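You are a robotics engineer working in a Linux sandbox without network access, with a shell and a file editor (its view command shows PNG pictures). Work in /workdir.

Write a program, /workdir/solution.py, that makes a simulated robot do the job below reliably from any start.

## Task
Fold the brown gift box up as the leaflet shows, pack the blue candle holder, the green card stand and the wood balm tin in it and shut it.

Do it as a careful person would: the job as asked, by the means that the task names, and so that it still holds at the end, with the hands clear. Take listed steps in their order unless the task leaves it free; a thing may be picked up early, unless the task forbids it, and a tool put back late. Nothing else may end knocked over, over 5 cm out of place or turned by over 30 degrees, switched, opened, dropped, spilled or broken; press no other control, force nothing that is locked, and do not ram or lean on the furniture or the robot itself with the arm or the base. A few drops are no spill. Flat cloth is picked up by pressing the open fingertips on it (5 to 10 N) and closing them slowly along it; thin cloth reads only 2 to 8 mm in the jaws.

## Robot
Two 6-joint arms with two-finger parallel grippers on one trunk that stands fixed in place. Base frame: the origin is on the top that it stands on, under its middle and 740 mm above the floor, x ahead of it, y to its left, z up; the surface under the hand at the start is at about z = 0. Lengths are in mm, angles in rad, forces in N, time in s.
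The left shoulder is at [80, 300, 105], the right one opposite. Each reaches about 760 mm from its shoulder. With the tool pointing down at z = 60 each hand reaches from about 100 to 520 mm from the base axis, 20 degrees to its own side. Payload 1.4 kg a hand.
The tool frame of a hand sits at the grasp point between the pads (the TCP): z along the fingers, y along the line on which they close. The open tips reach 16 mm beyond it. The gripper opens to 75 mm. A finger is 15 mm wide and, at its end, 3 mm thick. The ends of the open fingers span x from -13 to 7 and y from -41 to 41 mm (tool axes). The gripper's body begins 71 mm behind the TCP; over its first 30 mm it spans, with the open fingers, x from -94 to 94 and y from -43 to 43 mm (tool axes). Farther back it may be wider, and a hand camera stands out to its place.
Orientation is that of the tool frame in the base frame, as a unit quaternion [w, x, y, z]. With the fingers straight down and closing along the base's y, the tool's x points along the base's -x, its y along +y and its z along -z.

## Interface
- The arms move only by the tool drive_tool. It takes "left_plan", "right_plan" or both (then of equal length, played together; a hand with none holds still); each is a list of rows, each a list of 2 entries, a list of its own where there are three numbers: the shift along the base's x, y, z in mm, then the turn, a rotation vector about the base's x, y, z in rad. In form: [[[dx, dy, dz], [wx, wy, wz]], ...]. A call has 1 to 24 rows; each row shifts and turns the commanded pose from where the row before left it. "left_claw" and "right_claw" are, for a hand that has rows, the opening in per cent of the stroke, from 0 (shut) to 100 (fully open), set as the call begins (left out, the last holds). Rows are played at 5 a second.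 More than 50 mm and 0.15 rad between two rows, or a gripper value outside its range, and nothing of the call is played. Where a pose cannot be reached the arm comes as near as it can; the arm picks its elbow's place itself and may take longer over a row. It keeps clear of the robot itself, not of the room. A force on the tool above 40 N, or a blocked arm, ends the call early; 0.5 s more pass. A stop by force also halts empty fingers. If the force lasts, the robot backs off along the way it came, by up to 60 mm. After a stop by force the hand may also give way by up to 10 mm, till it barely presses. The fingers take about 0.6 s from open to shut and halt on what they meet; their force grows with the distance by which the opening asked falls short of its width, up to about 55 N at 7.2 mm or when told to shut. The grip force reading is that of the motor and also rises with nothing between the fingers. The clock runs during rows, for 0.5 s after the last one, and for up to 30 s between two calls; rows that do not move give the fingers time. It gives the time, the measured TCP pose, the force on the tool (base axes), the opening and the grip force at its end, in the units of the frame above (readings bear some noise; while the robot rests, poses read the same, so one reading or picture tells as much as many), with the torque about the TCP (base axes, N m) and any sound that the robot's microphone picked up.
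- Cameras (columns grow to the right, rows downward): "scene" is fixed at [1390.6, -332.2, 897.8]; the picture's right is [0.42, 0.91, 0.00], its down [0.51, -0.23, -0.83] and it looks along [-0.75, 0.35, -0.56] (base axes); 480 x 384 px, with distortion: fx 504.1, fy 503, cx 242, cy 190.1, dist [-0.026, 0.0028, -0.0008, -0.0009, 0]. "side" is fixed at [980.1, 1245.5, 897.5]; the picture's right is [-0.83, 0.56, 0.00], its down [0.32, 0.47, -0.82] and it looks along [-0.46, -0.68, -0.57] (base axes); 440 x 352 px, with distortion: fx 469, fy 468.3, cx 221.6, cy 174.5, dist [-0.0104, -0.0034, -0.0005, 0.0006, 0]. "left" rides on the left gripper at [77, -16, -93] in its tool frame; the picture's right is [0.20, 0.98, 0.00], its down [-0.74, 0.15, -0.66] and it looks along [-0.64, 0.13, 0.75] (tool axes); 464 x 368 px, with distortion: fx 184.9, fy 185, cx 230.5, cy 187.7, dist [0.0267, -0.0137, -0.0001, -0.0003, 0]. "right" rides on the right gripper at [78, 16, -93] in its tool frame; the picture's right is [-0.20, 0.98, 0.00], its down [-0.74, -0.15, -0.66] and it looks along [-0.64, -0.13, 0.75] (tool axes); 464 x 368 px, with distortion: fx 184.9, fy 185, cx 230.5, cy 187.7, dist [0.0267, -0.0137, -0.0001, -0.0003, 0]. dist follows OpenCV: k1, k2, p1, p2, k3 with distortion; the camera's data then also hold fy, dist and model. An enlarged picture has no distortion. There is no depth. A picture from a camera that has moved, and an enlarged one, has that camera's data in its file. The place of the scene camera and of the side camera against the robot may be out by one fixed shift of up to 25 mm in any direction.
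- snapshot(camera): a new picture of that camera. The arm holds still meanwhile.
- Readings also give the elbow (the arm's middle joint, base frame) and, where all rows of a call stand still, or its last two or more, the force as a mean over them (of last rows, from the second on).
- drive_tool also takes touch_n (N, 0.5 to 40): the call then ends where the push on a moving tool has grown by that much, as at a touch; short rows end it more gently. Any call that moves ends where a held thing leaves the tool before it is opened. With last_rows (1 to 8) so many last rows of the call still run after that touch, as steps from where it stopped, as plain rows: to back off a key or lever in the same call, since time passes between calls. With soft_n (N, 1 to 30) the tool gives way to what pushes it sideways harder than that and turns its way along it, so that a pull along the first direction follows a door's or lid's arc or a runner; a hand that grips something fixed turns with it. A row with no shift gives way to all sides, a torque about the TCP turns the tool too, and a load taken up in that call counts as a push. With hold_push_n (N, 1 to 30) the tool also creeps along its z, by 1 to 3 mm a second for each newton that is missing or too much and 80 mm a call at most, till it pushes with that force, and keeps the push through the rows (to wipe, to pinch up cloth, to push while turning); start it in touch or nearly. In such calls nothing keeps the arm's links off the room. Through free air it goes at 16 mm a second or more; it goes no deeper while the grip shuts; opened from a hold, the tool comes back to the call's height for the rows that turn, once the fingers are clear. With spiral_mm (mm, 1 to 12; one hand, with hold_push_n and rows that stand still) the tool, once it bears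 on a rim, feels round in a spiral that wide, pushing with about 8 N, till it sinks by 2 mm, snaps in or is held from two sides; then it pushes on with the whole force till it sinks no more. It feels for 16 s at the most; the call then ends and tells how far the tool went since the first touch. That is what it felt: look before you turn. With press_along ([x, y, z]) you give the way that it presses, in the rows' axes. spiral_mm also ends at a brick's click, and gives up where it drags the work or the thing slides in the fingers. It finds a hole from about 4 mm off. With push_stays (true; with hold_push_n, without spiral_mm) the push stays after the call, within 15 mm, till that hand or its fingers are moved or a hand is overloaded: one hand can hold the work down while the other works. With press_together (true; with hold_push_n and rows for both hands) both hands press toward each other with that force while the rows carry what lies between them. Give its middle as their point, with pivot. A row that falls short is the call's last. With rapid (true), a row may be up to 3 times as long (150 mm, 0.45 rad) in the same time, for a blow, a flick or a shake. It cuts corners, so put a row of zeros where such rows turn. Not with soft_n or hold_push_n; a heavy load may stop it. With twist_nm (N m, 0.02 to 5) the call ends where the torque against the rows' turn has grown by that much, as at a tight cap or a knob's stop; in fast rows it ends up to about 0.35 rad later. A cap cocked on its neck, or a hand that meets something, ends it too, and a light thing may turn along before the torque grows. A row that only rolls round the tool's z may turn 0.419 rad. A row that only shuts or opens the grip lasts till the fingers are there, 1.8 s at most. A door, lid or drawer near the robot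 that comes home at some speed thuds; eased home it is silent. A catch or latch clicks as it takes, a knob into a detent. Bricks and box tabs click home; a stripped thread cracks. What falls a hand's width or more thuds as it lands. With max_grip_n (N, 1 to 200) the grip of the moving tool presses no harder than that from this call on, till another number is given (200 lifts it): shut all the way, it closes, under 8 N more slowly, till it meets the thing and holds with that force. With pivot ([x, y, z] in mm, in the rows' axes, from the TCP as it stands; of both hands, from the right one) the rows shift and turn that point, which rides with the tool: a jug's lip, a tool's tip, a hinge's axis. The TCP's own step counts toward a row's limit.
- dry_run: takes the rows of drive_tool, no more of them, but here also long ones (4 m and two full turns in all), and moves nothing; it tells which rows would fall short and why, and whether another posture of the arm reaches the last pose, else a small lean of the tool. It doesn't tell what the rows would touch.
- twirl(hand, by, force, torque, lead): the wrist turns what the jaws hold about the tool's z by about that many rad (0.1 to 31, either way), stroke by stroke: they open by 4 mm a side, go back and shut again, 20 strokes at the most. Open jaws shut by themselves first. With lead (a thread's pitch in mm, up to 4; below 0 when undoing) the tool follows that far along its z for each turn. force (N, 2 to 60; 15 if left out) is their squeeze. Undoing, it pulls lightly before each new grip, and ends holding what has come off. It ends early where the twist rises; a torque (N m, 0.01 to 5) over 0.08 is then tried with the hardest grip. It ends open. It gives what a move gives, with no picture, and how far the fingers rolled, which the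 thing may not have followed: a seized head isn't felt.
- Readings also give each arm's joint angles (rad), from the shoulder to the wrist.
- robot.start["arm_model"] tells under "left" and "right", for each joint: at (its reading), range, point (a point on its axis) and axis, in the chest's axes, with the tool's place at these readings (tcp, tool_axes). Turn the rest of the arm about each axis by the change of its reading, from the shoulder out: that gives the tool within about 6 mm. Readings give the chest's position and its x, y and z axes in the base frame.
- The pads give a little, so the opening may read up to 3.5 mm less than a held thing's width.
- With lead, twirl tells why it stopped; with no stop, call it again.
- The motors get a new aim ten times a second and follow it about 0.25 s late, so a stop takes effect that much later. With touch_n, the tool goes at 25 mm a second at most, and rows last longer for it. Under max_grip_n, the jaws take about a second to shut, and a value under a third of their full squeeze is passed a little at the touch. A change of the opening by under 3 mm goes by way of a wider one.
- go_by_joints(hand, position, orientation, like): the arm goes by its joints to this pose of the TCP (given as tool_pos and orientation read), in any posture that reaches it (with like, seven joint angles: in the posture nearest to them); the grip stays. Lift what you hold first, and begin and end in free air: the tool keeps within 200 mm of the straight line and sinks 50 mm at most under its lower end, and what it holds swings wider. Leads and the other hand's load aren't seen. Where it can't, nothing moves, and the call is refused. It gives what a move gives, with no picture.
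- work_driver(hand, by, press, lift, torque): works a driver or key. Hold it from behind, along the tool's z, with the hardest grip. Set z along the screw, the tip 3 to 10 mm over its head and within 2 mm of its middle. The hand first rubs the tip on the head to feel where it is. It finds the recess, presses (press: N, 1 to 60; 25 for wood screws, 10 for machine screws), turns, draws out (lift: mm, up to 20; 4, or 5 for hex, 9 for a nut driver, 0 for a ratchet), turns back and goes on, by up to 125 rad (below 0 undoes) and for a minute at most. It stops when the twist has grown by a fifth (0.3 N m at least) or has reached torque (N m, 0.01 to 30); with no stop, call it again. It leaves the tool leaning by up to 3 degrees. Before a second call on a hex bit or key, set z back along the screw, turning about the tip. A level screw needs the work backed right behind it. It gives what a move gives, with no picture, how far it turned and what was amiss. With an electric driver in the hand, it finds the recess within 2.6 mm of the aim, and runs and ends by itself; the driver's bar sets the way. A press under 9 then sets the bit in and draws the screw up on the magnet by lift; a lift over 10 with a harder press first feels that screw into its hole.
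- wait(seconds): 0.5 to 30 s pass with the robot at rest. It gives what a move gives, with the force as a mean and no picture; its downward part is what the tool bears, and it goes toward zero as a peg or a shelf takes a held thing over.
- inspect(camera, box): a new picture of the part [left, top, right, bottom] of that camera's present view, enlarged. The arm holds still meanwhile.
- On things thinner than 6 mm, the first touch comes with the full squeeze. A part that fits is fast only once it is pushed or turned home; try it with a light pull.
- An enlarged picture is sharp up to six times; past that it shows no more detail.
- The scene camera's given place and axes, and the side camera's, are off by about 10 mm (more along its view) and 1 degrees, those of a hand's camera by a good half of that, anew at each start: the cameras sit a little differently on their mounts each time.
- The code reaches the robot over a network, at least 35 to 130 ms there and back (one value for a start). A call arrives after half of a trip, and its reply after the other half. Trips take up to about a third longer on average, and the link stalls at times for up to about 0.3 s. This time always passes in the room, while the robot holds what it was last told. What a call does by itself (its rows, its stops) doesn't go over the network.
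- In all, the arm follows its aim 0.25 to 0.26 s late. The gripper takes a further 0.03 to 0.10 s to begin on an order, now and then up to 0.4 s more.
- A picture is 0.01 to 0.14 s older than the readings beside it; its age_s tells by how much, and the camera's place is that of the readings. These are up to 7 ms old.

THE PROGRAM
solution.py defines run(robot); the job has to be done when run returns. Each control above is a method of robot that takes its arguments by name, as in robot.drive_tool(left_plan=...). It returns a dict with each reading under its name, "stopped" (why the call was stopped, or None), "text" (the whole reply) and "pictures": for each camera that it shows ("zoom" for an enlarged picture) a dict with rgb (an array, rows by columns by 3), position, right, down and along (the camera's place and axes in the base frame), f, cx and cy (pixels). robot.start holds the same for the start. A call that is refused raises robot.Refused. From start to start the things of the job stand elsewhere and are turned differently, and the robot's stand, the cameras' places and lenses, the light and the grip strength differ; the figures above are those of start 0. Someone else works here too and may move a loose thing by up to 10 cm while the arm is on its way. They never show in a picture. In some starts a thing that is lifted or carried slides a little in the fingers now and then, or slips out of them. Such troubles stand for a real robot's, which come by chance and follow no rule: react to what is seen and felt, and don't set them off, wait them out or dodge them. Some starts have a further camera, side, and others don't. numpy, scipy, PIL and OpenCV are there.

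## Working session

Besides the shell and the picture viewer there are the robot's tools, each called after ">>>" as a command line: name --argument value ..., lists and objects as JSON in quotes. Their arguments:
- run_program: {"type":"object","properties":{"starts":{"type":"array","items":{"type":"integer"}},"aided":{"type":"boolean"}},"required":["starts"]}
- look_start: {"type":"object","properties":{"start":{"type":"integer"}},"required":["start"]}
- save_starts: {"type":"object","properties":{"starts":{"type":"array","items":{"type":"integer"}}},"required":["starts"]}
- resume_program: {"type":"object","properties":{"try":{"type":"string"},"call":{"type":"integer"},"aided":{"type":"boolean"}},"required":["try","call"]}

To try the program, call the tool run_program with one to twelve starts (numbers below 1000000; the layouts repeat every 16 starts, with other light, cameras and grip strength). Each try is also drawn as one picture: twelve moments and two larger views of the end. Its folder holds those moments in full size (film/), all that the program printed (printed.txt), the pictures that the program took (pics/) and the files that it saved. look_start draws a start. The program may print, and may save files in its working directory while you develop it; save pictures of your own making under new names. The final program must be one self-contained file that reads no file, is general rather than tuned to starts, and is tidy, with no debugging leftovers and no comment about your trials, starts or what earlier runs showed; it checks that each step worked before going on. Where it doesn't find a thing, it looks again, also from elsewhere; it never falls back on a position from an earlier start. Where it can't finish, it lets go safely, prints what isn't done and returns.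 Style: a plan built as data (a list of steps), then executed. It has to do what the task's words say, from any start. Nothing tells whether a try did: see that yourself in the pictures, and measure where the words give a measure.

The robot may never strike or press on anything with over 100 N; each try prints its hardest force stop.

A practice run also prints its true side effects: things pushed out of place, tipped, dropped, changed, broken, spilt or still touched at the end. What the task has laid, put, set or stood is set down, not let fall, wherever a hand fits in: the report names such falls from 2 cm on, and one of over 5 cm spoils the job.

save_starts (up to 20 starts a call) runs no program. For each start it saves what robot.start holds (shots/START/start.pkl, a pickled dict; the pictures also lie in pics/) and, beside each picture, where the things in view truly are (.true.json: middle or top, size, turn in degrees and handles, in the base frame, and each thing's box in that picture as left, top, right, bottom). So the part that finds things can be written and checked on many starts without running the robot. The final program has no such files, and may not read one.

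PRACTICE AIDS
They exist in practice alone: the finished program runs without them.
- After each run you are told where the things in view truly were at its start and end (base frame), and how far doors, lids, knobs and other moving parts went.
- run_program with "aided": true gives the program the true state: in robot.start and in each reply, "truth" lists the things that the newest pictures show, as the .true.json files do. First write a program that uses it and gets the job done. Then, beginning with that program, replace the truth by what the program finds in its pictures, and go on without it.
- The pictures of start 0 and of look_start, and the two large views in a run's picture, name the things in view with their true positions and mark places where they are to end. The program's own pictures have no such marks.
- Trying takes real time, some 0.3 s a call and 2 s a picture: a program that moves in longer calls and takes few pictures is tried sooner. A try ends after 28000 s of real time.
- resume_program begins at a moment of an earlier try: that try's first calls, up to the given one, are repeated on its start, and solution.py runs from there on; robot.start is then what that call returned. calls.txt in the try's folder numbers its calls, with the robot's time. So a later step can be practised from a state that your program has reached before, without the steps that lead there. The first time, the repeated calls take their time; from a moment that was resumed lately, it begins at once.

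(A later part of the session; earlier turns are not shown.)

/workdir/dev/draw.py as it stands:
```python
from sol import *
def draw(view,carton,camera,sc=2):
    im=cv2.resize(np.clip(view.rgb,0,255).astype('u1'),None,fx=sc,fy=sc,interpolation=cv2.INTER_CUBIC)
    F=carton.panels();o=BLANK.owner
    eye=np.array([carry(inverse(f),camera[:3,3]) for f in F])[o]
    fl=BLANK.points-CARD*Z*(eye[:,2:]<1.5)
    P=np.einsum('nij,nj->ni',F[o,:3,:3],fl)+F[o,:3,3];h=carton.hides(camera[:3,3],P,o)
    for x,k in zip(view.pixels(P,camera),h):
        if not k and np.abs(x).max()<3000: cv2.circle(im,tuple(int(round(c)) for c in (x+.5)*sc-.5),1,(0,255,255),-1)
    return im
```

```bash
cd /workdir && ls . src dev runs | head -100 && cat o
```

```text
.:
an1.py
an2.py
an3.py
cal
dev
fit005.pkl
o
pics
rect.py
runs
shots
show_truth.py
solution.py
src
start0

dev:
__pycache__
build.py
draw.py
exp.py
kin.py
mont.py
rig.py
sol.py
spy.py
views.py
vis.py

runs:
002_start2
003_start13
004_start13
005_start13
006_start16
007_start1
008_start9
009_start13
010_start13
011_start16
012_start16
013_start9
014_start9
015_start9
016_start9
017_start17
017_start5
017_start6
017_start8
018_start8

src:
10_base.py
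20_carton.py
30_see.py
32_match.py
40_move.py
#!/bin/bash
cd /workdir; n=$(ls -d runs/* | tail -1 | cut -c6-8); for d in runs/${n}_*; do echo "== $d"; cat $d/out.txt; tail -5 $d/printed.txt; done; [ $# -gt 0 ] && python3 dev/mont.py - "$@"; true
```

```bash
cd /workdir && cat src/10_base.py src/20_carton.py src/40_move.py
```

```text
"""Folds the gift box, packs the candle holder, the card stand and the balm tin, and shuts it.

Lengths are in mm, forces in N, fold angles in degrees and joint angles in rad.
Poses are 4 x 4 matrices.
"""
import cv2
import numpy as np
from scipy.optimize import least_squares
from scipy.spatial.transform import Rotation

X, Y, Z = np.eye(3)
LEFT, RIGHT = "left", "right"


class Trouble(Exception):
    """A step did not work."""


# ---------------------------------------------------------------- geometry

def unit(vector):
    vector = np.asarray(vector, float)
    return vector / (np.linalg.norm(vector, axis=-1, keepdims=True) + 1e-12)


def cross(a, b):
    a, b = np.asarray(a), np.asarray(b)
    return a[..., [1, 2, 0]] * b[..., [2, 0, 1]] - a[..., [2, 0, 1]] * b[..., [1, 2, 0]]


def pose(position=(0, 0, 0), axes=np.eye(3)):
    result = np.eye(4)
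    result[:3, :3], result[:3, 3] = axes, position
    return result


def shift(x=0, y=0, z=0):
    return pose((x, y, z))


def turn(axis, degrees, point=(0, 0, 0)):
    """The rotation about a line through a point."""
    x, y, z = axis
    skew = np.array([[0, -z, y], [z, 0, -x], [-y, x, 0]])
    angle = np.radians(degrees)
    axes = np.eye(3) + np.sin(angle) * skew + (1 - np.cos(angle)) * skew @ skew
    return pose(point - axes @ point, axes)


def twist(six):
    return pose(six[:3], Rotation.from_rotvec(six[3:]).as_matrix())


def untwist(frame):
    return np.r_[frame[:3, 3], Rotation.from_matrix(frame[:3, :3]).as_rotvec()]


def inverse(frame):
    return pose(-frame[:3, :3].T @ frame[:3, 3], frame[:3, :3].T)


def carry(frame, points):
    return np.asarray(points, float) @ frame[:3, :3].T + frame[:3, 3]


def difference(start, end):
    """Shift and rotation vector, in the outer axes, that lead from one pose to another."""
    return untwist(pose(end[:3, 3] - start[:3, 3], end[:3, :3] @ start[:3, :3].T))


def advance(frame, six):
    return pose(frame[:3, 3] + six[:3], twist(six)[:3, :3] @ frame[:3, :3])


def squared_up(columns):
    return Rotation.from_matrix(np.array(columns, float).T).as_matrix()


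def on_table(x, y, heading):
    return shift(x, y) @ turn(Z, heading)


DOWN = turn(Y, 180)


# ---------------------------------------------------------------- arms

JOINTS = [0, 1, 3, 4, 5, 6]
STIFFNESS = np.array([200, 200, 200, 16, 14, 12])  # N m per rad
WRIST_PLAY = 0.0042  # rad to either side
# Spread of what the readings hide: joint offsets, the arm's mount and the camera's mount.
ERROR_SPREAD = np.r_[0.008, 0.012, 0.008, [0.035] * 3, [4] * 3, [0.011] * 3, [4] * 3, [0.007] * 3]


class Arm:
    """Kinematics of one arm, with the errors that its readings do not show."""

    def __init__(self, start, side):
        model, chest = start["arm_model"][side], np.array(start["chest position"])
        self.side = side
        self.home = np.array(model["at"])[JOINTS]
        self.limits = np.array(model["range"])[JOINTS]
        self.points = np.array(model["point"])[JOINTS] + chest
        self.axes = unit(np.array(model["axis"])[JOINTS])
        self.tool = pose(np.array(model["tcp"]) + chest, squared_up(model["tool_axes"]))
        self.errors = np.zeros(len(ERROR_SPREAD))
        self.take(start)
        self.aim = self.joints
        self.mount = inverse(self.forward(self.joints)) @ View(start["pictures"][side]).frame

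    def take(self, reply):
        w, *xyz = reply[self.side + "_orientation"]
        tool = pose(reply[self.side + "_tool_pos"], Rotation.from_quat([*xyz, w]).as_matrix())
        self.joints = self.solve(tool, np.array(reply[self.side + "_joint angles"])[JOINTS])
        self.opening = reply[self.side + "_opening"]
        self.force = np.array(reply[self.side + "_contact_force"])

    def chain(self, joints):
        """The tool's pose, and a point on and the direction of each joint's axis."""
        frame, points, axes = np.eye(4), [], []
        for point, axis, angle in zip(self.points, self.axes, np.degrees(joints - self.home)):
            points.append(carry(frame, point))
            axes.append(frame[:3, :3] @ axis)
            frame = frame @ turn(axis, angle, point)
        return frame @ self.tool, np.array(points), np.array(axes)

    def forward(self, joints):
        return self.chain(joints)[0]

    def solve(self, target, joints):
        for _ in range(60):
            tool, points, axes = self.chain(joints)
            miss = difference(tool, target) * [1, 1, 1, 200, 200, 200]
            if np.linalg.norm(miss) < 0.03:
                break
            slope = np.hstack([cross(axes, tool[:3, 3] - points), 200 * axes])
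            step = np.linalg.solve(slope @ slope.T + 20 * np.eye(6), slope @ miss)
            joints = joints + step * min(1, 0.4 / np.abs(step).max())
        return joints

    def posture(self, target):
        """The joint angles that put the tool at a pose, or None if it is out of reach."""
        joints = self.solve(target, self.home)
        room = np.minimum(joints - self.limits[:, 0], self.limits[:, 1] - joints).min()
        miss = np.linalg.norm(difference(self.forward(joints), target)[:3])
        return joints if room > 0.04 and miss < 1 else None

    def hidden(self, joints):
        """How far the links stand from what the motors read: offsets, and play taken up by weight."""
        tool, points, axes = self.chain(joints)
        weight_at = 0.37 * points[5] + 0.63 * carry(tool, (-44, 0, -90))
        levers = (cross(weight_at - points[3:5], -Z) * axes[3:5]).sum(1)
        return self.errors[:6] + np.r_[0, 0, 0, WRIST_PLAY * np.tanh(levers / 5), 0]

    @property
    def stand(self):
        return pose(self.points[0]) @ twist(self.errors[6:12]) @ pose(-self.points[0])

    def true_tool(self, joints=None):
        joints = self.joints if joints is None else joints
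        return self.stand @ self.forward(joints + self.hidden(joints))

    def true_camera(self, joints):
        return self.true_tool(joints) @ self.mount @ twist(self.errors[12:])

    def order(self, target, near, force=(0, 0, 0)):
        """The motor angles at which the tool truly stands at a pose while its tips exert a force."""
        joints = self.solve(inverse(self.stand) @ target, near)
        tool, points, axes = self.chain(joints)
        torques = cross(axes, carry(tool, 16 * Z) - points) @ np.asarray(force) / 1000
        return joints - self.hidden(joints) + torques / STIFFNESS


# ---------------------------------------------------------------- the carton

CARD = 3.0  # thickness


def both_halves(half):
    return half + [(u, -v) for u, v in reversed(half)]


def list_panels():
    """name: (parent, point on the crease, direction away from it, outline) on the flat blank.

    The origin is the middle of the floor; x leads to the front wall and y to the side marked +.
    """
    panels = {
        "floor": (None, (0, 0), (1, 0), both_halves([(81.5, 86.5), (-81.5, 86.5)])),
        "front": ("floor", (81.5, 0), (1, 0), both_halves([(130.7, 88.2), (81.5, 88.2)])),
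        "top": ("front", (130.7, 0), (1, 0), both_halves([(137.4, 84), (130.7, 84)])),
        "inner": ("top", (137.4, 0), (1, 0),
                  both_halves([(184, 30), (187, 32), (187, 64), (184, 66), (184, 81.3), (137.4, 84)])),
        "back": ("floor", (-81.5, 0), (-1, 0), both_halves([(-81.5, 86.6), (-131, 86.6)])),
        "lid": ("back", (-131, 0), (-1, 0), both_halves([(-131, 82.3), (-282.5, 82.3)])),
        "flap": ("lid", (-282.5, 0), (-1, 0), both_halves([(-282.5, 77), (-322.8, 65.5)])),
    }
    paired = {
        "side": ("floor", (0, 86.5), (0, 1), [(78.4, 86.5), (78.4, 135.8), (-78.4, 135.8), (-78.4, 86.5)]),
        "front ear": ("side", (78.4, 86.5), (1, 0),
                      [(78.4, 90), (137.7, 90), (137.7, 124), (118, 133.7), (78.4, 133.7)]),
        "back ear": ("side", (-78.4, 86.5), (-1, 0),
                     [(-78.4, 133.7), (-114.5, 133.7), (-134, 123.7), (-134, 90), (-78.4, 90)]),
        "wing": ("lid", (-206, 82.3), (0, 1),
                 [(-137, 82.3), (-138.6, 90.5), (-144, 99), (-153, 107), (-165.5, 115.5), (-181.4, 123),
                  (-260, 123), (-275.5, 82.3)]),
    }
    for mark, sign in (("+", 1), ("-", -1)):
        for name, (parent, (u, v), (du, dv), outline) in paired.items():
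            panels[name + mark] = (parent + mark if parent in paired else parent, (u, sign * v),
                                   (du, sign * dv), [(a, sign * b) for a, b in outline][::sign])
    return panels


PANELS = list_panels()
NAMES = list(PANELS)
SLOTS = [[(72.6, v - 18.5), (72.6, v + 18.5), (77.3, v + 18.5), (77.3, v - 18.5)] for v in (48, -48)]


class Blank:
    """The flat blank: which panel lies where, and points along its cut edges."""

    def __init__(self):
        self.map = np.full((1400, 1400), -1, np.int16)
        outlines = [(i, panel[3]) for i, panel in enumerate(PANELS.values())]
        for index, outline in outlines + [(-1, slot) for slot in SLOTS]:
            cv2.fillPoly(self.map, [np.round(2 * np.array(outline) + 700).astype(np.int32)], index)
        samples = []
        for index, outline in outlines + [(0, slot) for slot in SLOTS]:
            for a, b in zip(np.array(outline, float), np.roll(outline, -1, 0)):
                count = int(np.linalg.norm(b - a) / 4)
                samples += [(index, *(a + (b - a) * (k + 0.5) / count), CARD, *unit(b - a), 0) for k in range(count)]
        samples = np.array(samples)
        samples = samples[self.panel_at(samples[:, 1:4] + cross(samples[:, 4:], Z)) < 0]
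        self.owner, self.points, self.along = samples[:, 0].astype(int), samples[:, 1:4], samples[:, 4:]
        self.outward = cross(self.along, Z)

    def panel_at(self, points):
        cells = np.clip(np.round(2 * points[..., :2] + 700), 0, 1399).astype(int)
        return self.map[cells[..., 1], cells[..., 0]]


BLANK = Blank()


class Carton:
    """Where the carton lies and how far each crease is folded."""

    def __init__(self, place, folds=None):
        self.place = np.array(place, float)
        self.folds = dict(folds or dict.fromkeys(PANELS, 0.0))

    @property
    def frame(self):
        return on_table(*self.place)

    def panel(self, name, angle=None):
        """Takes points of the flat blank to where this panel has them."""
        parent, point, outward, _ = PANELS[name]
        if parent is None:
            return self.frame
        angle = self.folds[name] if angle is None else angle
        return self.panel(parent) @ turn(cross([*outward, 0], Z), angle, np.array([*point, CARD / 2]))

    def crease(self, name, angle=None):
        """A panel's own frame: origin on its crease, x out along it, z off its inner face."""
        _, point, (du, dv), _ = PANELS[name]
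        return self.panel(name, angle) @ shift(*point, CARD / 2) @ turn(Z, np.degrees(np.arctan2(dv, du)))

    def panels(self):
        return np.array([self.panel(name) for name in PANELS])

    def hides(self, eye, points, owner):
        """Which of the points another panel than their own hides from the eye."""
        hidden = np.zeros(len(points), bool)
        for index, frame in enumerate(self.panels()):
            start, ends = carry(inverse(frame), eye), carry(inverse(frame), points)
            for face in (0, CARD):
                part = (start[2] - face) / (start[2] - ends[:, 2] + 1e-9)
                met = BLANK.panel_at(start + part[:, None] * (ends - start)) == index
                hidden |= met & (part > 0) & (part < 0.995) & (owner != index)
        return hidden


# ---------------------------------------------------------------- moving

class Hands:
    """Moves the two arms to true poses."""

    def __init__(self, robot):
        self.robot = robot
        self.arms = {side: Arm(robot.start, side) for side in (LEFT, RIGHT)}
        self.goals = {side: arm.true_tool() for side, arm in self.arms.items()}

    def take(self, reply):
        for arm in self.arms.values():
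            arm.take(reply)
        return reply

    def wait(self, seconds=0.5):
        return self.take(self.robot.wait(seconds=seconds))

    def play(self, paths, claws=None, **options):
        """Plays lists of motor angles, a row each; tells whether all were played."""
        count = max(len(path) for path in paths.values())
        for first in range(0, count, 24):
            call = dict(options)
            for side, path in paths.items():
                arm = self.arms[side]
                part = [arm.aim] + (path + [path[-1]] * count)[first:min(first + 24, count)]
                tools = [arm.forward(joints) for joints in part]
                call[side + "_plan"] = [difference(a, b).reshape(2, 3).tolist() for a, b in zip(tools, tools[1:])]
                if claws and claws.get(side) is not None:
                    call[side + "_claw"] = min(100.0, claws[side] / 0.75)
                arm.aim = part[-1]
            reply = self.take(self.robot.drive_tool(**call))
            if reply["stopped"] or "out of reach" in reply["text"]:
                for side in self.arms if reply["stopped"] else paths:
                    self.arms[side].aim = self.arms[side].joints
                    self.goals[side] = self.arms[side].true_tool()
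                return False
        return True

    def rows(self, side, start, end, pace):
        """Motor angles from one posture to another, in rows of at most so many mm."""
        arm, count = self.arms[side], 1
        while True:
            path = [start + (end - start) * i / count for i in range(count + 1)]
            tools = [arm.forward(joints) for joints in path]
            steps = np.array([difference(a, b) for a, b in zip(tools, tools[1:])]).reshape(-1, 2, 3)
            excess = (np.linalg.norm(steps, axis=2) / [pace, 0.145]).max()
            if excess <= 1:
                return path[1:]
            count = int(count * excess) + 1

    def route(self, side, targets, force=(0, 0, 0), pace=35):
        """Rows along straight lines through poses, each alone or paired with the force to exert there."""
        arm, path = self.arms[side], [self.arms[side].aim]
        for target in targets:
            target, push = target if isinstance(target, tuple) else (target, force)
            step = difference(self.goals[side], target)
            count = int(max(np.linalg.norm(step[:3]) / (0.9 * pace), np.linalg.norm(step[3:]) / 0.13)) + 1
            for i in range(1, count + 1):
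                joints = arm.order(advance(self.goals[side], step * i / count), path[-1], push)
                path += self.rows(side, path[-1], joints, pace)
            self.goals[side] = target
        return path[1:]

    def move(self, side, *targets, claw=None, force=(0, 0, 0), pace=35, **options):
        return self.play({side: self.route(side, targets, force, pace)}, {side: claw}, **options)

    def swing(self, side, target, claw=None):
        """Goes to a pose by the joints."""
        arm = self.arms[side]
        self.goals[side] = target
        return self.play({side: self.rows(side, arm.aim, arm.order(target, arm.home), 45)}, {side: claw})

    def claw(self, side, opening, **options):
        return self.play({side: [self.arms[side].aim] * 2}, {side: opening}, **options)
```

```bash
cd /workdir && cat dev/spy.py dev/exp.py && cat solution.py
```

```text
"""development wrapper: logs calls, keeps pictures"""
import pickle,numpy as np,time
SH={'right side':'side+','left side':'side-','front wall':'front','wall top':'top','inner wall':'inner','back wall':'back','lid':'lid','lid flap':'flap','right front ear':'front ear+','left front ear':'front ear-','right back ear':'back ear+','left back ear':'back ear-','right lid wing':'wing+','left lid wing':'wing-'}
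np.set_printoptions(precision=1,suppress=True,linewidth=220)
class Spy:
    def __init__(s,robot):
        s.r=robot; s.start=robot.start; s.Refused=robot.Refused; s.log=[('start',robot.start)]; s.f=open('out.txt','w'); s.tag=''; s.last=robot.start
        s.folds={}; s.place=None; s.tilt=0; s.things={}; s.note(robot.start); s.t0=time.time()
    def p(s,*a): print(*a,file=s.f,flush=True)
    def note(s,r):
        s.fresh=set()
        for t in r.get('truth') or []:
            s.things[t['name']]=t
            if 'moves' in t and t['name'][15:] in SH: s.folds[SH[t['name'][15:]]]=t['now']; s.fresh.add(SH[t['name'][15:]])
            if t['name']=='brown gift box': s.place=np.array([*t['centre'][:2],t['yaw']-90]); s.tilt=t['tilt']; s.z=t['centre'][2]
    def __getattr__(s,n):
        def f(**k):
            r=getattr(s.r,n)(**k); s.note(r)
            if r.get('pictures'): s.log.append((s.tag,r,s.last,None if s.place is None else s.place.copy(),dict(s.folds)))
            if 't' in r: s.last=r
            bad=[l[:150] for l in r['text'].split('\n') if ('out of reach' in l or 'stopped' in l or 'sound' in l or 'heard' in l or 'click' in l) and 'as was asked' not in l]
            if bad: s.p('  !!',r.get('t'),bad)
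            return r
        return f
    def st(s,tag,h=None,names=None):
        r=s.last; o=f"{tag} t={r['t']}"
        for k in ([h] if h else ['left','right']): o+=' '+k[0].upper()+' F %.0f %.0f %.0f'%tuple(r[k+'_contact_force'])+' o%.1f'%r[k+'_opening']
        s.p(o,'|',s.place,s.tilt,' '.join(f"{k.replace('front ear','fe').replace('back ear','be')}={v:.0f}"+('' if k in s.fresh else '?') for k,v in sorted(s.folds.items()) if (abs(v)>1.5 if names is None else k in names)))
    def zoom(s,cam,pt,w,tag=''):
        if not hasattr(s,'cams') or callable(s.cams): s.cams={}
        if cam not in s.cams:
            try: s.cams[cam]=s.r.snapshot(camera=cam)['pictures'][cam]
            except s.Refused: return
        c=s.cams[cam]
        d=np.array(pt)-c['position'];z=d@c['along'];x=c['cx']+c['f']*(d@c['right'])/z;y=c['cy']+c['f']*(d@c['down'])/z
        H,W=c['rgb'].shape[:2]; a=min(w*c['f']/z/2,W/2-1);b=a*H/W
        x=np.clip(x,a,W-a);y=np.clip(y,b,H-b); s.tag=tag
        return s.inspect(camera=cam,box=[int(round(v)) for v in(x-a,y-b,x+a,y+b)])
    def save(s): pickle.dump(s.log,open('log.pkl','wb')); s.p('real',round(time.time()-s.t0))
from sol import *
from spy import Spy
from draw import draw
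import pickle,os,glob
def key(start): return '/workdir/cal/%d_%d.pkl'%tuple(np.round(np.array(start['pictures']['scene']['position'][:2])))
def make_cal(d):
    log=pickle.load(open(d+'/log.pkl','rb'));A={h:Arm(log[0][1],h) for h in(LEFT,RIGHT)};V=[]
    for h,r,last,place,f in log[1:]: A[h].take(last);V.append(HandView(r['pictures'][h],A[h]))
    c=Carton(place);c=calibrate(list(A.values()),[Match(v,c,camera=(12,.04)) for v in V],c)
    pickle.dump(({h:vars(a) for h,a in A.items()},c.frame@inverse(on_table(*place))),open(key(log[0][1]),'wb'))
def held(arm,p,out,side,roll):
    b=arm.points[0]; az=np.degrees(np.arctan2(p[1]-b[1],p[0]-b[0]))
    return shift(*p)@turn(Z,az)@turn(Y,-out)@turn(X,side)@turn(Z,roll)@DOWN
class Exp:
    def __init__(s,robot):
        g=s.g=Spy(robot); r=robot.snapshot(camera='scene'); g.note(r); A,s.G=pickle.load(open(key(r),'rb'))
        H=s.H=Hands.__new__(Hands); H.robot=g; H.arms={}
        for h in A: H.arms[h]=Arm.__new__(Arm); vars(H.arms[h]).update(A[h])
        H.wait()
        for a in H.arms.values(): a.aim=a.joints
        H.goals={h:a.true_tool() for h,a in H.arms.items()}
    def truth(s):
        F=s.G@on_table(*s.g.place); c=Carton([F[0,3],F[1,3],np.degrees(np.arctan2(F[1,0],F[0,0]))]); c.folds.update(s.g.folds); return c
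    def st(s,tag,h,F=None,snap=False,names=None):
        if snap: s.g.tag=tag; s.g.snapshot(camera=h if snap is True else snap)
        T=s.H.arms[h].true_tool(); e=difference(s.H.goals[h],T)[:3]
        s.g.st(f'{tag} lag{(e if F is None else F[:3,:3].T@e).round()}',h,names)
if __name__=='__main__':
    os.makedirs('/workdir/cal',exist_ok=True)
    for d in glob.glob('/workdir/runs/017*'): make_cal(d)
import sys; sys.path.insert(0,'/workdir/dev')
from exp import *
def run(robot):
    E=Exp(robot);g,H=E.g,E.H
    for name,roll,inner,grip,tilt in (('side+',90,3,10,3),('side-',-90,16,14,4)):
        C=E.truth().crease(name,0)
        op=inner+49.3+7
        T0=C@turn(Y,tilt,np.array([-inner,0,1.5]))@shift(op/2-inner,0,17.5)@turn(Z,-roll)@DOWN
        T1=T0@shift(0,-3.5*np.sign(roll),0)
        g.p(H.arms[LEFT].posture(T0),carry(inverse(C),T1[:3,3]))
        H.swing(LEFT,shift(z=40)@T0,claw=op);H.move(LEFT,shift(z=4)@T0,pace=15);E.st('above',LEFT,C)
        H.move(LEFT,T0,force=(0,0,-16),pace=4);E.st('press',LEFT,C,True)
        H.move(LEFT,T1,T1,T1,T1,T1,force=(0,0,-16),claw=0,max_grip_n=grip);E.st('grip',LEFT,C,True)
        for a in (8,20,35,50,60):
            H.move(LEFT,C@turn(Y,-a)@inverse(C)@T1,force=(0,0,-16));E.st(f'a{a}',LEFT,C,a in(20,50))
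        H.move(LEFT,H.goals[LEFT]@shift(z=-40),claw=75);E.st('off',LEFT,C)
        H.swing(LEFT,shift(z=80)@T0)
    g.save()
```

```bash
cd /workdir && cat src/30_see.py src/32_match.py dev/draw.py dev/mont.py dev/build.py; cat runs/017_start8/solution.py; cat /tmp/t5.py
```

```text
# ---------------------------------------------------------------- seeing

class View:
    """A picture with its camera."""

    def __init__(self, picture):
        self.rgb = np.asarray(picture["rgb"], np.float32)
        self.frame = pose(picture["position"],
                          squared_up([picture["right"], picture["down"], picture["along"]]))
        self.focal = np.array([picture["f"], picture.get("fy", picture["f"])])
        self.centre = np.array([picture["cx"], picture["cy"]])
        self.lens = np.array(picture.get("dist", np.zeros(5)))

    def pixels(self, points, frame=None):
        local = carry(inverse(self.frame if frame is None else frame), points)
        x, y = np.moveaxis(local[..., :2] / np.maximum(local[..., 2:], 1), -1, 0)
        k1, k2, p1, p2, k3 = self.lens
        rr = np.minimum(x * x + y * y, 3)
        xy = np.clip(x * y, -3, 3)
        gain = 1 + k1 * rr + k2 * rr ** 2 + k3 * rr ** 3
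        return np.stack([x * gain + 2 * p1 * xy + p2 * (rr + 2 * np.minimum(x * x, 3)),
                         y * gain + 2 * p2 * xy + p1 * (rr + 2 * np.minimum(y * y, 3))], -1) * self.focal + self.centre


def sample(image, pixels):
    pixels = pixels.astype(np.float32)
    return cv2.remap(image, pixels[..., 0], pixels[..., 1], cv2.INTER_LINEAR, borderValue=0)


def blur(image, width):
    return cv2.GaussianBlur(image.astype(np.float32), (0, 0), width)


class HandView(View):
    """A hand camera's picture, its colours balanced on the grey gripper at its lower edge."""

    def __init__(self, picture, arm):
        super().__init__(picture)
        self.arm = arm
        self.joints = arm.solve(self.frame @ inverse(arm.mount), arm.joints)
        rows, columns = self.rgb.shape[:2]
        grey = self.rgb[int(0.82 * rows):, int(0.35 * columns):int(0.65 * columns)].mean((0, 1))
        self.log = np.log(blur(self.rgb * grey.mean() / grey, 0.6) + 8)
        red, green, blue = np.moveaxis(self.log, 2, 0)
        self.hue = green - 0.6 * red - 0.4 * blue  # higher on card than on wood
        self.tone = green + 2.5 * self.hue
        self.warm = blur(red - blue, 1.2) > 0.25
        robot = (~self.warm & (green < np.log(130))).astype(np.uint8)
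        robot = cv2.morphologyEx(robot, cv2.MORPH_OPEN, np.ones((4, 4)))
        robot[[0, -1]] = robot[:, [0, -1]] = 1
        self.clear = 1 - cv2.dilate(robot, np.ones((9, 9))).astype(np.float32)

    @property
    def camera(self):
        return self.arm.true_camera(self.joints)


def search_blank(views):
    """The rough place of the flat blank: where its shape covers the most card colour."""
    cell, size = 5, 280
    grid = np.stack([*np.meshgrid(*[(np.arange(size) - size / 2) * cell] * 2), np.zeros((size, size))], -1)
    middle = np.mean([view.frame[:3, 3] for view in views], 0) * [1, 1, 0]
    votes = np.zeros((size, size), np.float32)
    for view in views:
        hue = blur(view.hue, 2)
        wood, card = np.percentile(hue[view.warm], [12, 88])
        vote = np.where(view.warm, np.clip(2 * (hue - wood) / (card - wood) - 1, -1, 1), -1) * view.clear
        votes += sample(vote.astype(np.float32), view.pixels(grid + middle, view.camera))
    patch, found = grid[70:-69, 70:-69], []
    for heading in range(-180, 180, 3):
        shape = (BLANK.panel_at(carry(turn(Z, -heading), patch)) >= 0).astype(np.float32)
        _, score, _, (column, row) = cv2.minMaxLoc(cv2.matchTemplate(votes, shape, cv2.TM_CCORR))
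        found.append((score, *(grid[row + 70, column + 70] + middle)[:2], heading))
    return Carton(max(found)[1:])


class Match:
    """Fits the carton's cut edges to a picture.

    The unknowns are the camera's error, the carton's place and the named folds; each is given
    with its spread.
    """

    def __init__(self, view, carton, camera=(1, 0.004), place=(0.01, 0.01), folds=None):
        self.view, self.guess, self.names, self.start = view, carton, list(folds or {}), view.camera
        self.spread = np.r_[[camera[0]] * 3, [camera[1]] * 3, place[0], place, list((folds or {}).values())]
        self.random = np.random.default_rng(0)
        state, self.share, self.count = np.zeros(len(self.spread)), 0.0, 0
        for reach, scatter in ((36, 1.0), (14, 0.35), (4, 0), (2.5, 0), (2, 0)):
            owner, slope, offsets, strength = self.profiles(state, reach)
            if len(owner) < 20:
                break
            if scatter:
                state = state + self.search(state, slope, offsets, strength, scatter)
            else:
                state = state + self.refine(state, slope, offsets, strength, owner)
        self.camera, self.carton = self.scene(state)

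    def scene(self, state):
        change = state * self.spread
        carton = Carton(self.guess.place + change[6:9], self.guess.folds)
        for name, angle in zip(self.names, change[9:]):
            carton.folds[name] += angle
        return advance(self.start, change[:6]), carton

    def profiles(self, state, reach):
        """For each edge point in sight: how it moves with the unknowns, and the contrast across it."""
        camera, carton = self.scene(state)
        frames, owner = carton.panels(), BLANK.owner

        def placed(points, panels=frames):
            return np.einsum("nij,nj->ni", panels[owner, :3, :3], points) + panels[owner, :3, 3]

        eye = np.array([carry(inverse(frame), camera[:3, 3]) for frame in frames])[owner]
        flat = BLANK.points - CARD * Z * (eye[:, 2:] < CARD / 2)
        pixels = self.view.pixels(placed(flat), camera)
        along = unit(self.view.pixels(placed(flat + BLANK.along), camera) - pixels)
        across = along[:, ::-1] * [1, -1]
        beyond = self.view.pixels(placed(flat + BLANK.outward), camera) - pixels
        across *= np.sign((beyond * across).sum(1, keepdims=True))
        slope = []
        for nudge in np.eye(len(state)) * 0.01:
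            other_camera, other = self.scene(state + nudge)
            slope.append(((self.view.pixels(placed(flat, other.panels()), other_camera) - pixels) * across).sum(1))
        seen = (sample(self.view.clear, pixels[None])[0] > 0.5) & ~carton.hides(camera[:3, 3], placed(flat), owner)
        offsets = np.arange(-reach - 1, reach + 1.01, 0.5)
        line = pixels[:, None] + offsets[:, None] * across[:, None]
        tone = sum(sample(self.view.tone, line + k * along[:, None]) for k in (-1.5, 0, 1.5)) / 3
        strength = (tone[:, :-4] - tone[:, 4:]) * sample(self.view.clear, line)[:, 2:-2]
        darker_beyond = (placed(flat)[:, 2] < 5) & (eye[:, 2] > 0) | ((unit(eye - flat) * BLANK.outward).sum(1) > 0.4)
        strength = np.where(darker_beyond[:, None], strength, np.abs(strength))
        return owner[seen], 100 * np.array(slope).T[seen], offsets[2:-2], strength[seen]

    def search(self, state, slope, offsets, strength, scatter):
        """A coarse step, by drawing guesses closer and closer round the best ones."""
        gain = np.clip((strength - 0.04) / 0.1, 0, 1).astype(np.float32)
        mean, spread = np.zeros(len(state)), scatter ** 2 * np.eye(len(state))
        for width in np.geomspace(offsets[-1] / 3, 2, 7):
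            soft = cv2.GaussianBlur(cv2.dilate(gain, np.ones((1, int(width) | 1))), (0, 1), width)
            soft[:, [0, -1]] = 0
            steps = self.random.multivariate_normal(mean, spread, 1500)
            cells = np.clip(2 * (steps @ slope.T - offsets[0]) + 0.5, 0, len(offsets) - 1).astype(int)
            scores = soft[np.arange(len(soft)), cells].sum(1) - 0.5 * ((state + steps) ** 2).sum(1)
            best = steps[np.argsort(scores)[-60:]]
            mean, spread = best.mean(0), 1.5 * np.cov(best.T)
        return mean

    def refine(self, state, slope, offsets, strength, owner):
        """A robust least-squares step toward the nearest edges."""
        rows = np.arange(len(strength))
        peak = np.clip(strength.argmax(1), 1, len(offsets) - 2)
        before, top, after = (strength[rows, peak + k] for k in (-1, 0, 1))
        found = (top > 0.05) & (top >= np.maximum(before, after))
        wanted = offsets[peak] + np.clip(0.25 * (before - after) / np.minimum(before - 2 * top + after, -1e-6), -1, 1)
        step = np.zeros(len(state))
        for _ in range(6):
            weights = 2 * found / (1 + (3 * (slope @ step - wanted) / offsets[-1]) ** 2) ** 2
            self.information = slope.T @ (slope * weights[:, None]) + np.eye(len(state))
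            step = np.linalg.solve(self.information, slope.T @ (weights * wanted) - state)
        fits = found & (np.abs(slope @ step - wanted) < 1)
        self.share, self.count = fits.mean(), fits.sum()
        self.support = {name: (fits[owner == i].sum(), (owner == i).sum()) for i, name in enumerate(PANELS)}
        return step

    @property
    def covariance(self):
        return np.linalg.inv(self.information) * np.outer(self.spread, self.spread)


def calibrate(arms, matches, carton):
    """Finds the arms' hidden errors and the blank's place from many views of the blank."""
    seen = [(match.view, inverse(match.carton.frame) @ match.camera,
             np.linalg.inv(np.linalg.cholesky(4 * match.covariance[:6, :6] + np.diag([0.25] * 3 + [2e-6] * 3))))
            for match in matches]

    def misfit(unknowns):
        for arm, errors in zip(arms, unknowns[3:].reshape(len(arms), -1)):
            arm.errors = errors * ERROR_SPREAD
        frame = on_table(*unknowns[:3])
        misses = [scale @ difference(frame @ camera, view.camera) for view, camera, scale in seen]
        return np.r_[np.concatenate([miss / (1 + miss @ miss / 30) ** 0.25 for miss in misses]), unknowns[3:]]

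    start = np.r_[carton.place, np.concatenate([arm.errors / ERROR_SPREAD for arm in arms])]
    best = least_squares(misfit, start, method="lm", x_scale="jac", ftol=1e-3).x
    misfit(best)
    return Carton(best[:3])


from sol import *
def draw(view,carton,camera,sc=2):
    im=cv2.resize(np.clip(view.rgb,0,255).astype('u1'),None,fx=sc,fy=sc,interpolation=cv2.INTER_CUBIC)
    F=carton.panels();o=BLANK.owner
    eye=np.array([carry(inverse(f),camera[:3,3]) for f in F])[o]
    fl=BLANK.points-CARD*Z*(eye[:,2:]<1.5)
    P=np.einsum('nij,nj->ni',F[o,:3,:3],fl)+F[o,:3,3];h=carton.hides(camera[:3,3],P,o)
    for x,k in zip(view.pixels(P,camera),h):
        if not k and np.abs(x).max()<3000: cv2.circle(im,tuple(int(round(c)) for c in (x+.5)*sc-.5),1,(0,255,255),-1)
    return im
import sys,pickle,glob,cv2,numpy as np
def last(): return sorted(glob.glob('/workdir/runs/*'))[-1]
def mont(ims,cols=4,out='/workdir/pics/m0.png',sc=1):
    w,h=int(480*sc),int(384*sc)
    W=np.zeros((h*((len(ims)-1)//cols+1),w*min(cols,len(ims)),3),np.uint8)
    for i,(t,m) in enumerate(ims):
        m=cv2.resize(np.ascontiguousarray(m),(w,h),interpolation=cv2.INTER_AREA if sc<1 else cv2.INTER_CUBIC); cv2.putText(m,str(t),(4,16),0,0.5,(255,255,0),1)
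        W[(i//cols)*h:(i//cols+1)*h,(i%cols)*w:(i%cols+1)*w]=m
    cv2.imwrite(out,W[...,::-1])
if __name__=='__main__':
    d=last() if len(sys.argv)<2 or sys.argv[1]=='-' else glob.glob('/workdir/runs/'+sys.argv[1]+'_*')[0]
    log=pickle.load(open(d+'/log.pkl','rb'))[1:]
    ims=[(f'{i} {e[0]}',list(e[1]['pictures'].values())[0]['rgb']) for i,e in enumerate(log)]
    if len(sys.argv)>2: ims=eval('ims['+sys.argv[2]+']') if ':' in sys.argv[2] else [ims[i] for i in eval('['+sys.argv[2]+']')]
    mont(ims,int(sys.argv[3]) if len(sys.argv)>3 else 4,sc=float(sys.argv[4]) if len(sys.argv)>4 else 1)
import glob
def source(): return ''.join(open(f).read() for f in sorted(glob.glob('/workdir/src/*.py'))).rstrip()+'\n'
if __name__=='__main__': open('/workdir/dev/sol.py','w').write(source())
import sys; sys.path.insert(0,'/workdir/dev')
from sol import *
from spy import Spy
def held(arm,p,out,side,roll):
    b=arm.points[0]; az=np.degrees(np.arctan2(p[1]-b[1],p[0]-b[0]))
    return shift(*p)@turn(Z,az)@turn(Y,-out)@turn(X,side)@turn(Z,roll)@DOWN
VL=[(460, 370, 170, 25, -40, -90), (410, 300, 130, 0, 20, -115), (300, 220, 130, 10, 40, -105), (340, 210, 110, 30, 0, -40), (450, 240, 140, 15, 25, 5), (470, 270, 140, 15, 5, -5), (330, 380, 110, 30, -35, 50), (340, 240, 120, 15, -45, 100), (400, 180, 90, -5, -15, 110), (350, 310, 100, 30, 15, 50), (460, 130, 150, 25, 40, 85), (380, 280, 110, 55, 0, 110)]
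VR=[(310, 130, 180, 50, 35, 90), (540, 120, 170, 50, 35, 90), (290, 190, 160, 30, 30, 75), (380, 140, 120, 20, -5, 80), (280, 170, 90, 20, -30, 65), (350, 190, 100, 35, -25, 60), (440, 120, 120, 50, 45, -90), (320, 80, 170, 30, 35, -110), (320, 100, 160, 15, 10, -110), (370, 200, 200, 45, -25, -105), (320, 120, 140, 65, -10, -95), (320, 90, 150, 75, 40, -110)]
def run(robot):
    g=Spy(robot); H=Hands(g)
    for h,V in((LEFT,VL),(RIGHT,VR)):
        a=H.arms[h]
        for v in V:
            H.swing(h,held(a,v[:3],*v[3:]),claw=75); H.wait(); g.tag=h; g.snapshot(camera=h)
            g.p(v,np.degrees(a.joints-a.aim).round(2).tolist(),difference(a.forward(a.aim),a.forward(a.joints))[:3],a.force)
        if h==LEFT: H.swing(h,held(a,(420,480,160),20,0,0))
    g.save()
import sys;sys.path.insert(0,'/workdir/dev')
from exp import *
s=pickle.load(open('/workdir/shots/0/start.pkl','rb'));L=Arm(s,LEFT)
def mg(T,a=L):
    q=a.solve(T,a.home)
    if np.linalg.norm(difference(a.forward(q),T)[:3])>1: return ' far'
    m=np.minimum(q-a.limits[:,0],a.limits[:,1]-q);return '%3.0f%s'%(np.degrees(m.min()),'abcdef'[m.argmin()])
if __name__=='__main__':
  for pl in((430,255,0),(420,260,8)):
    c=Carton(pl)
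    for n,sg in(('side+',1),('side-',-1),('wing+',1),('wing-',-1)):
        for u in ((-55,0) if 'side' in n else (10,)):
            C=c.crease(n,0)@shift(0,-sg*u,0)
            print(pl,n,u,[mg(C@turn(Y,-a)@shift(x,0,z)@turn(Z,-90*sg)@DOWN) for x,z in((25,18),(0,35)) for a in(-25,-15,0,30,50,62,68)])
```

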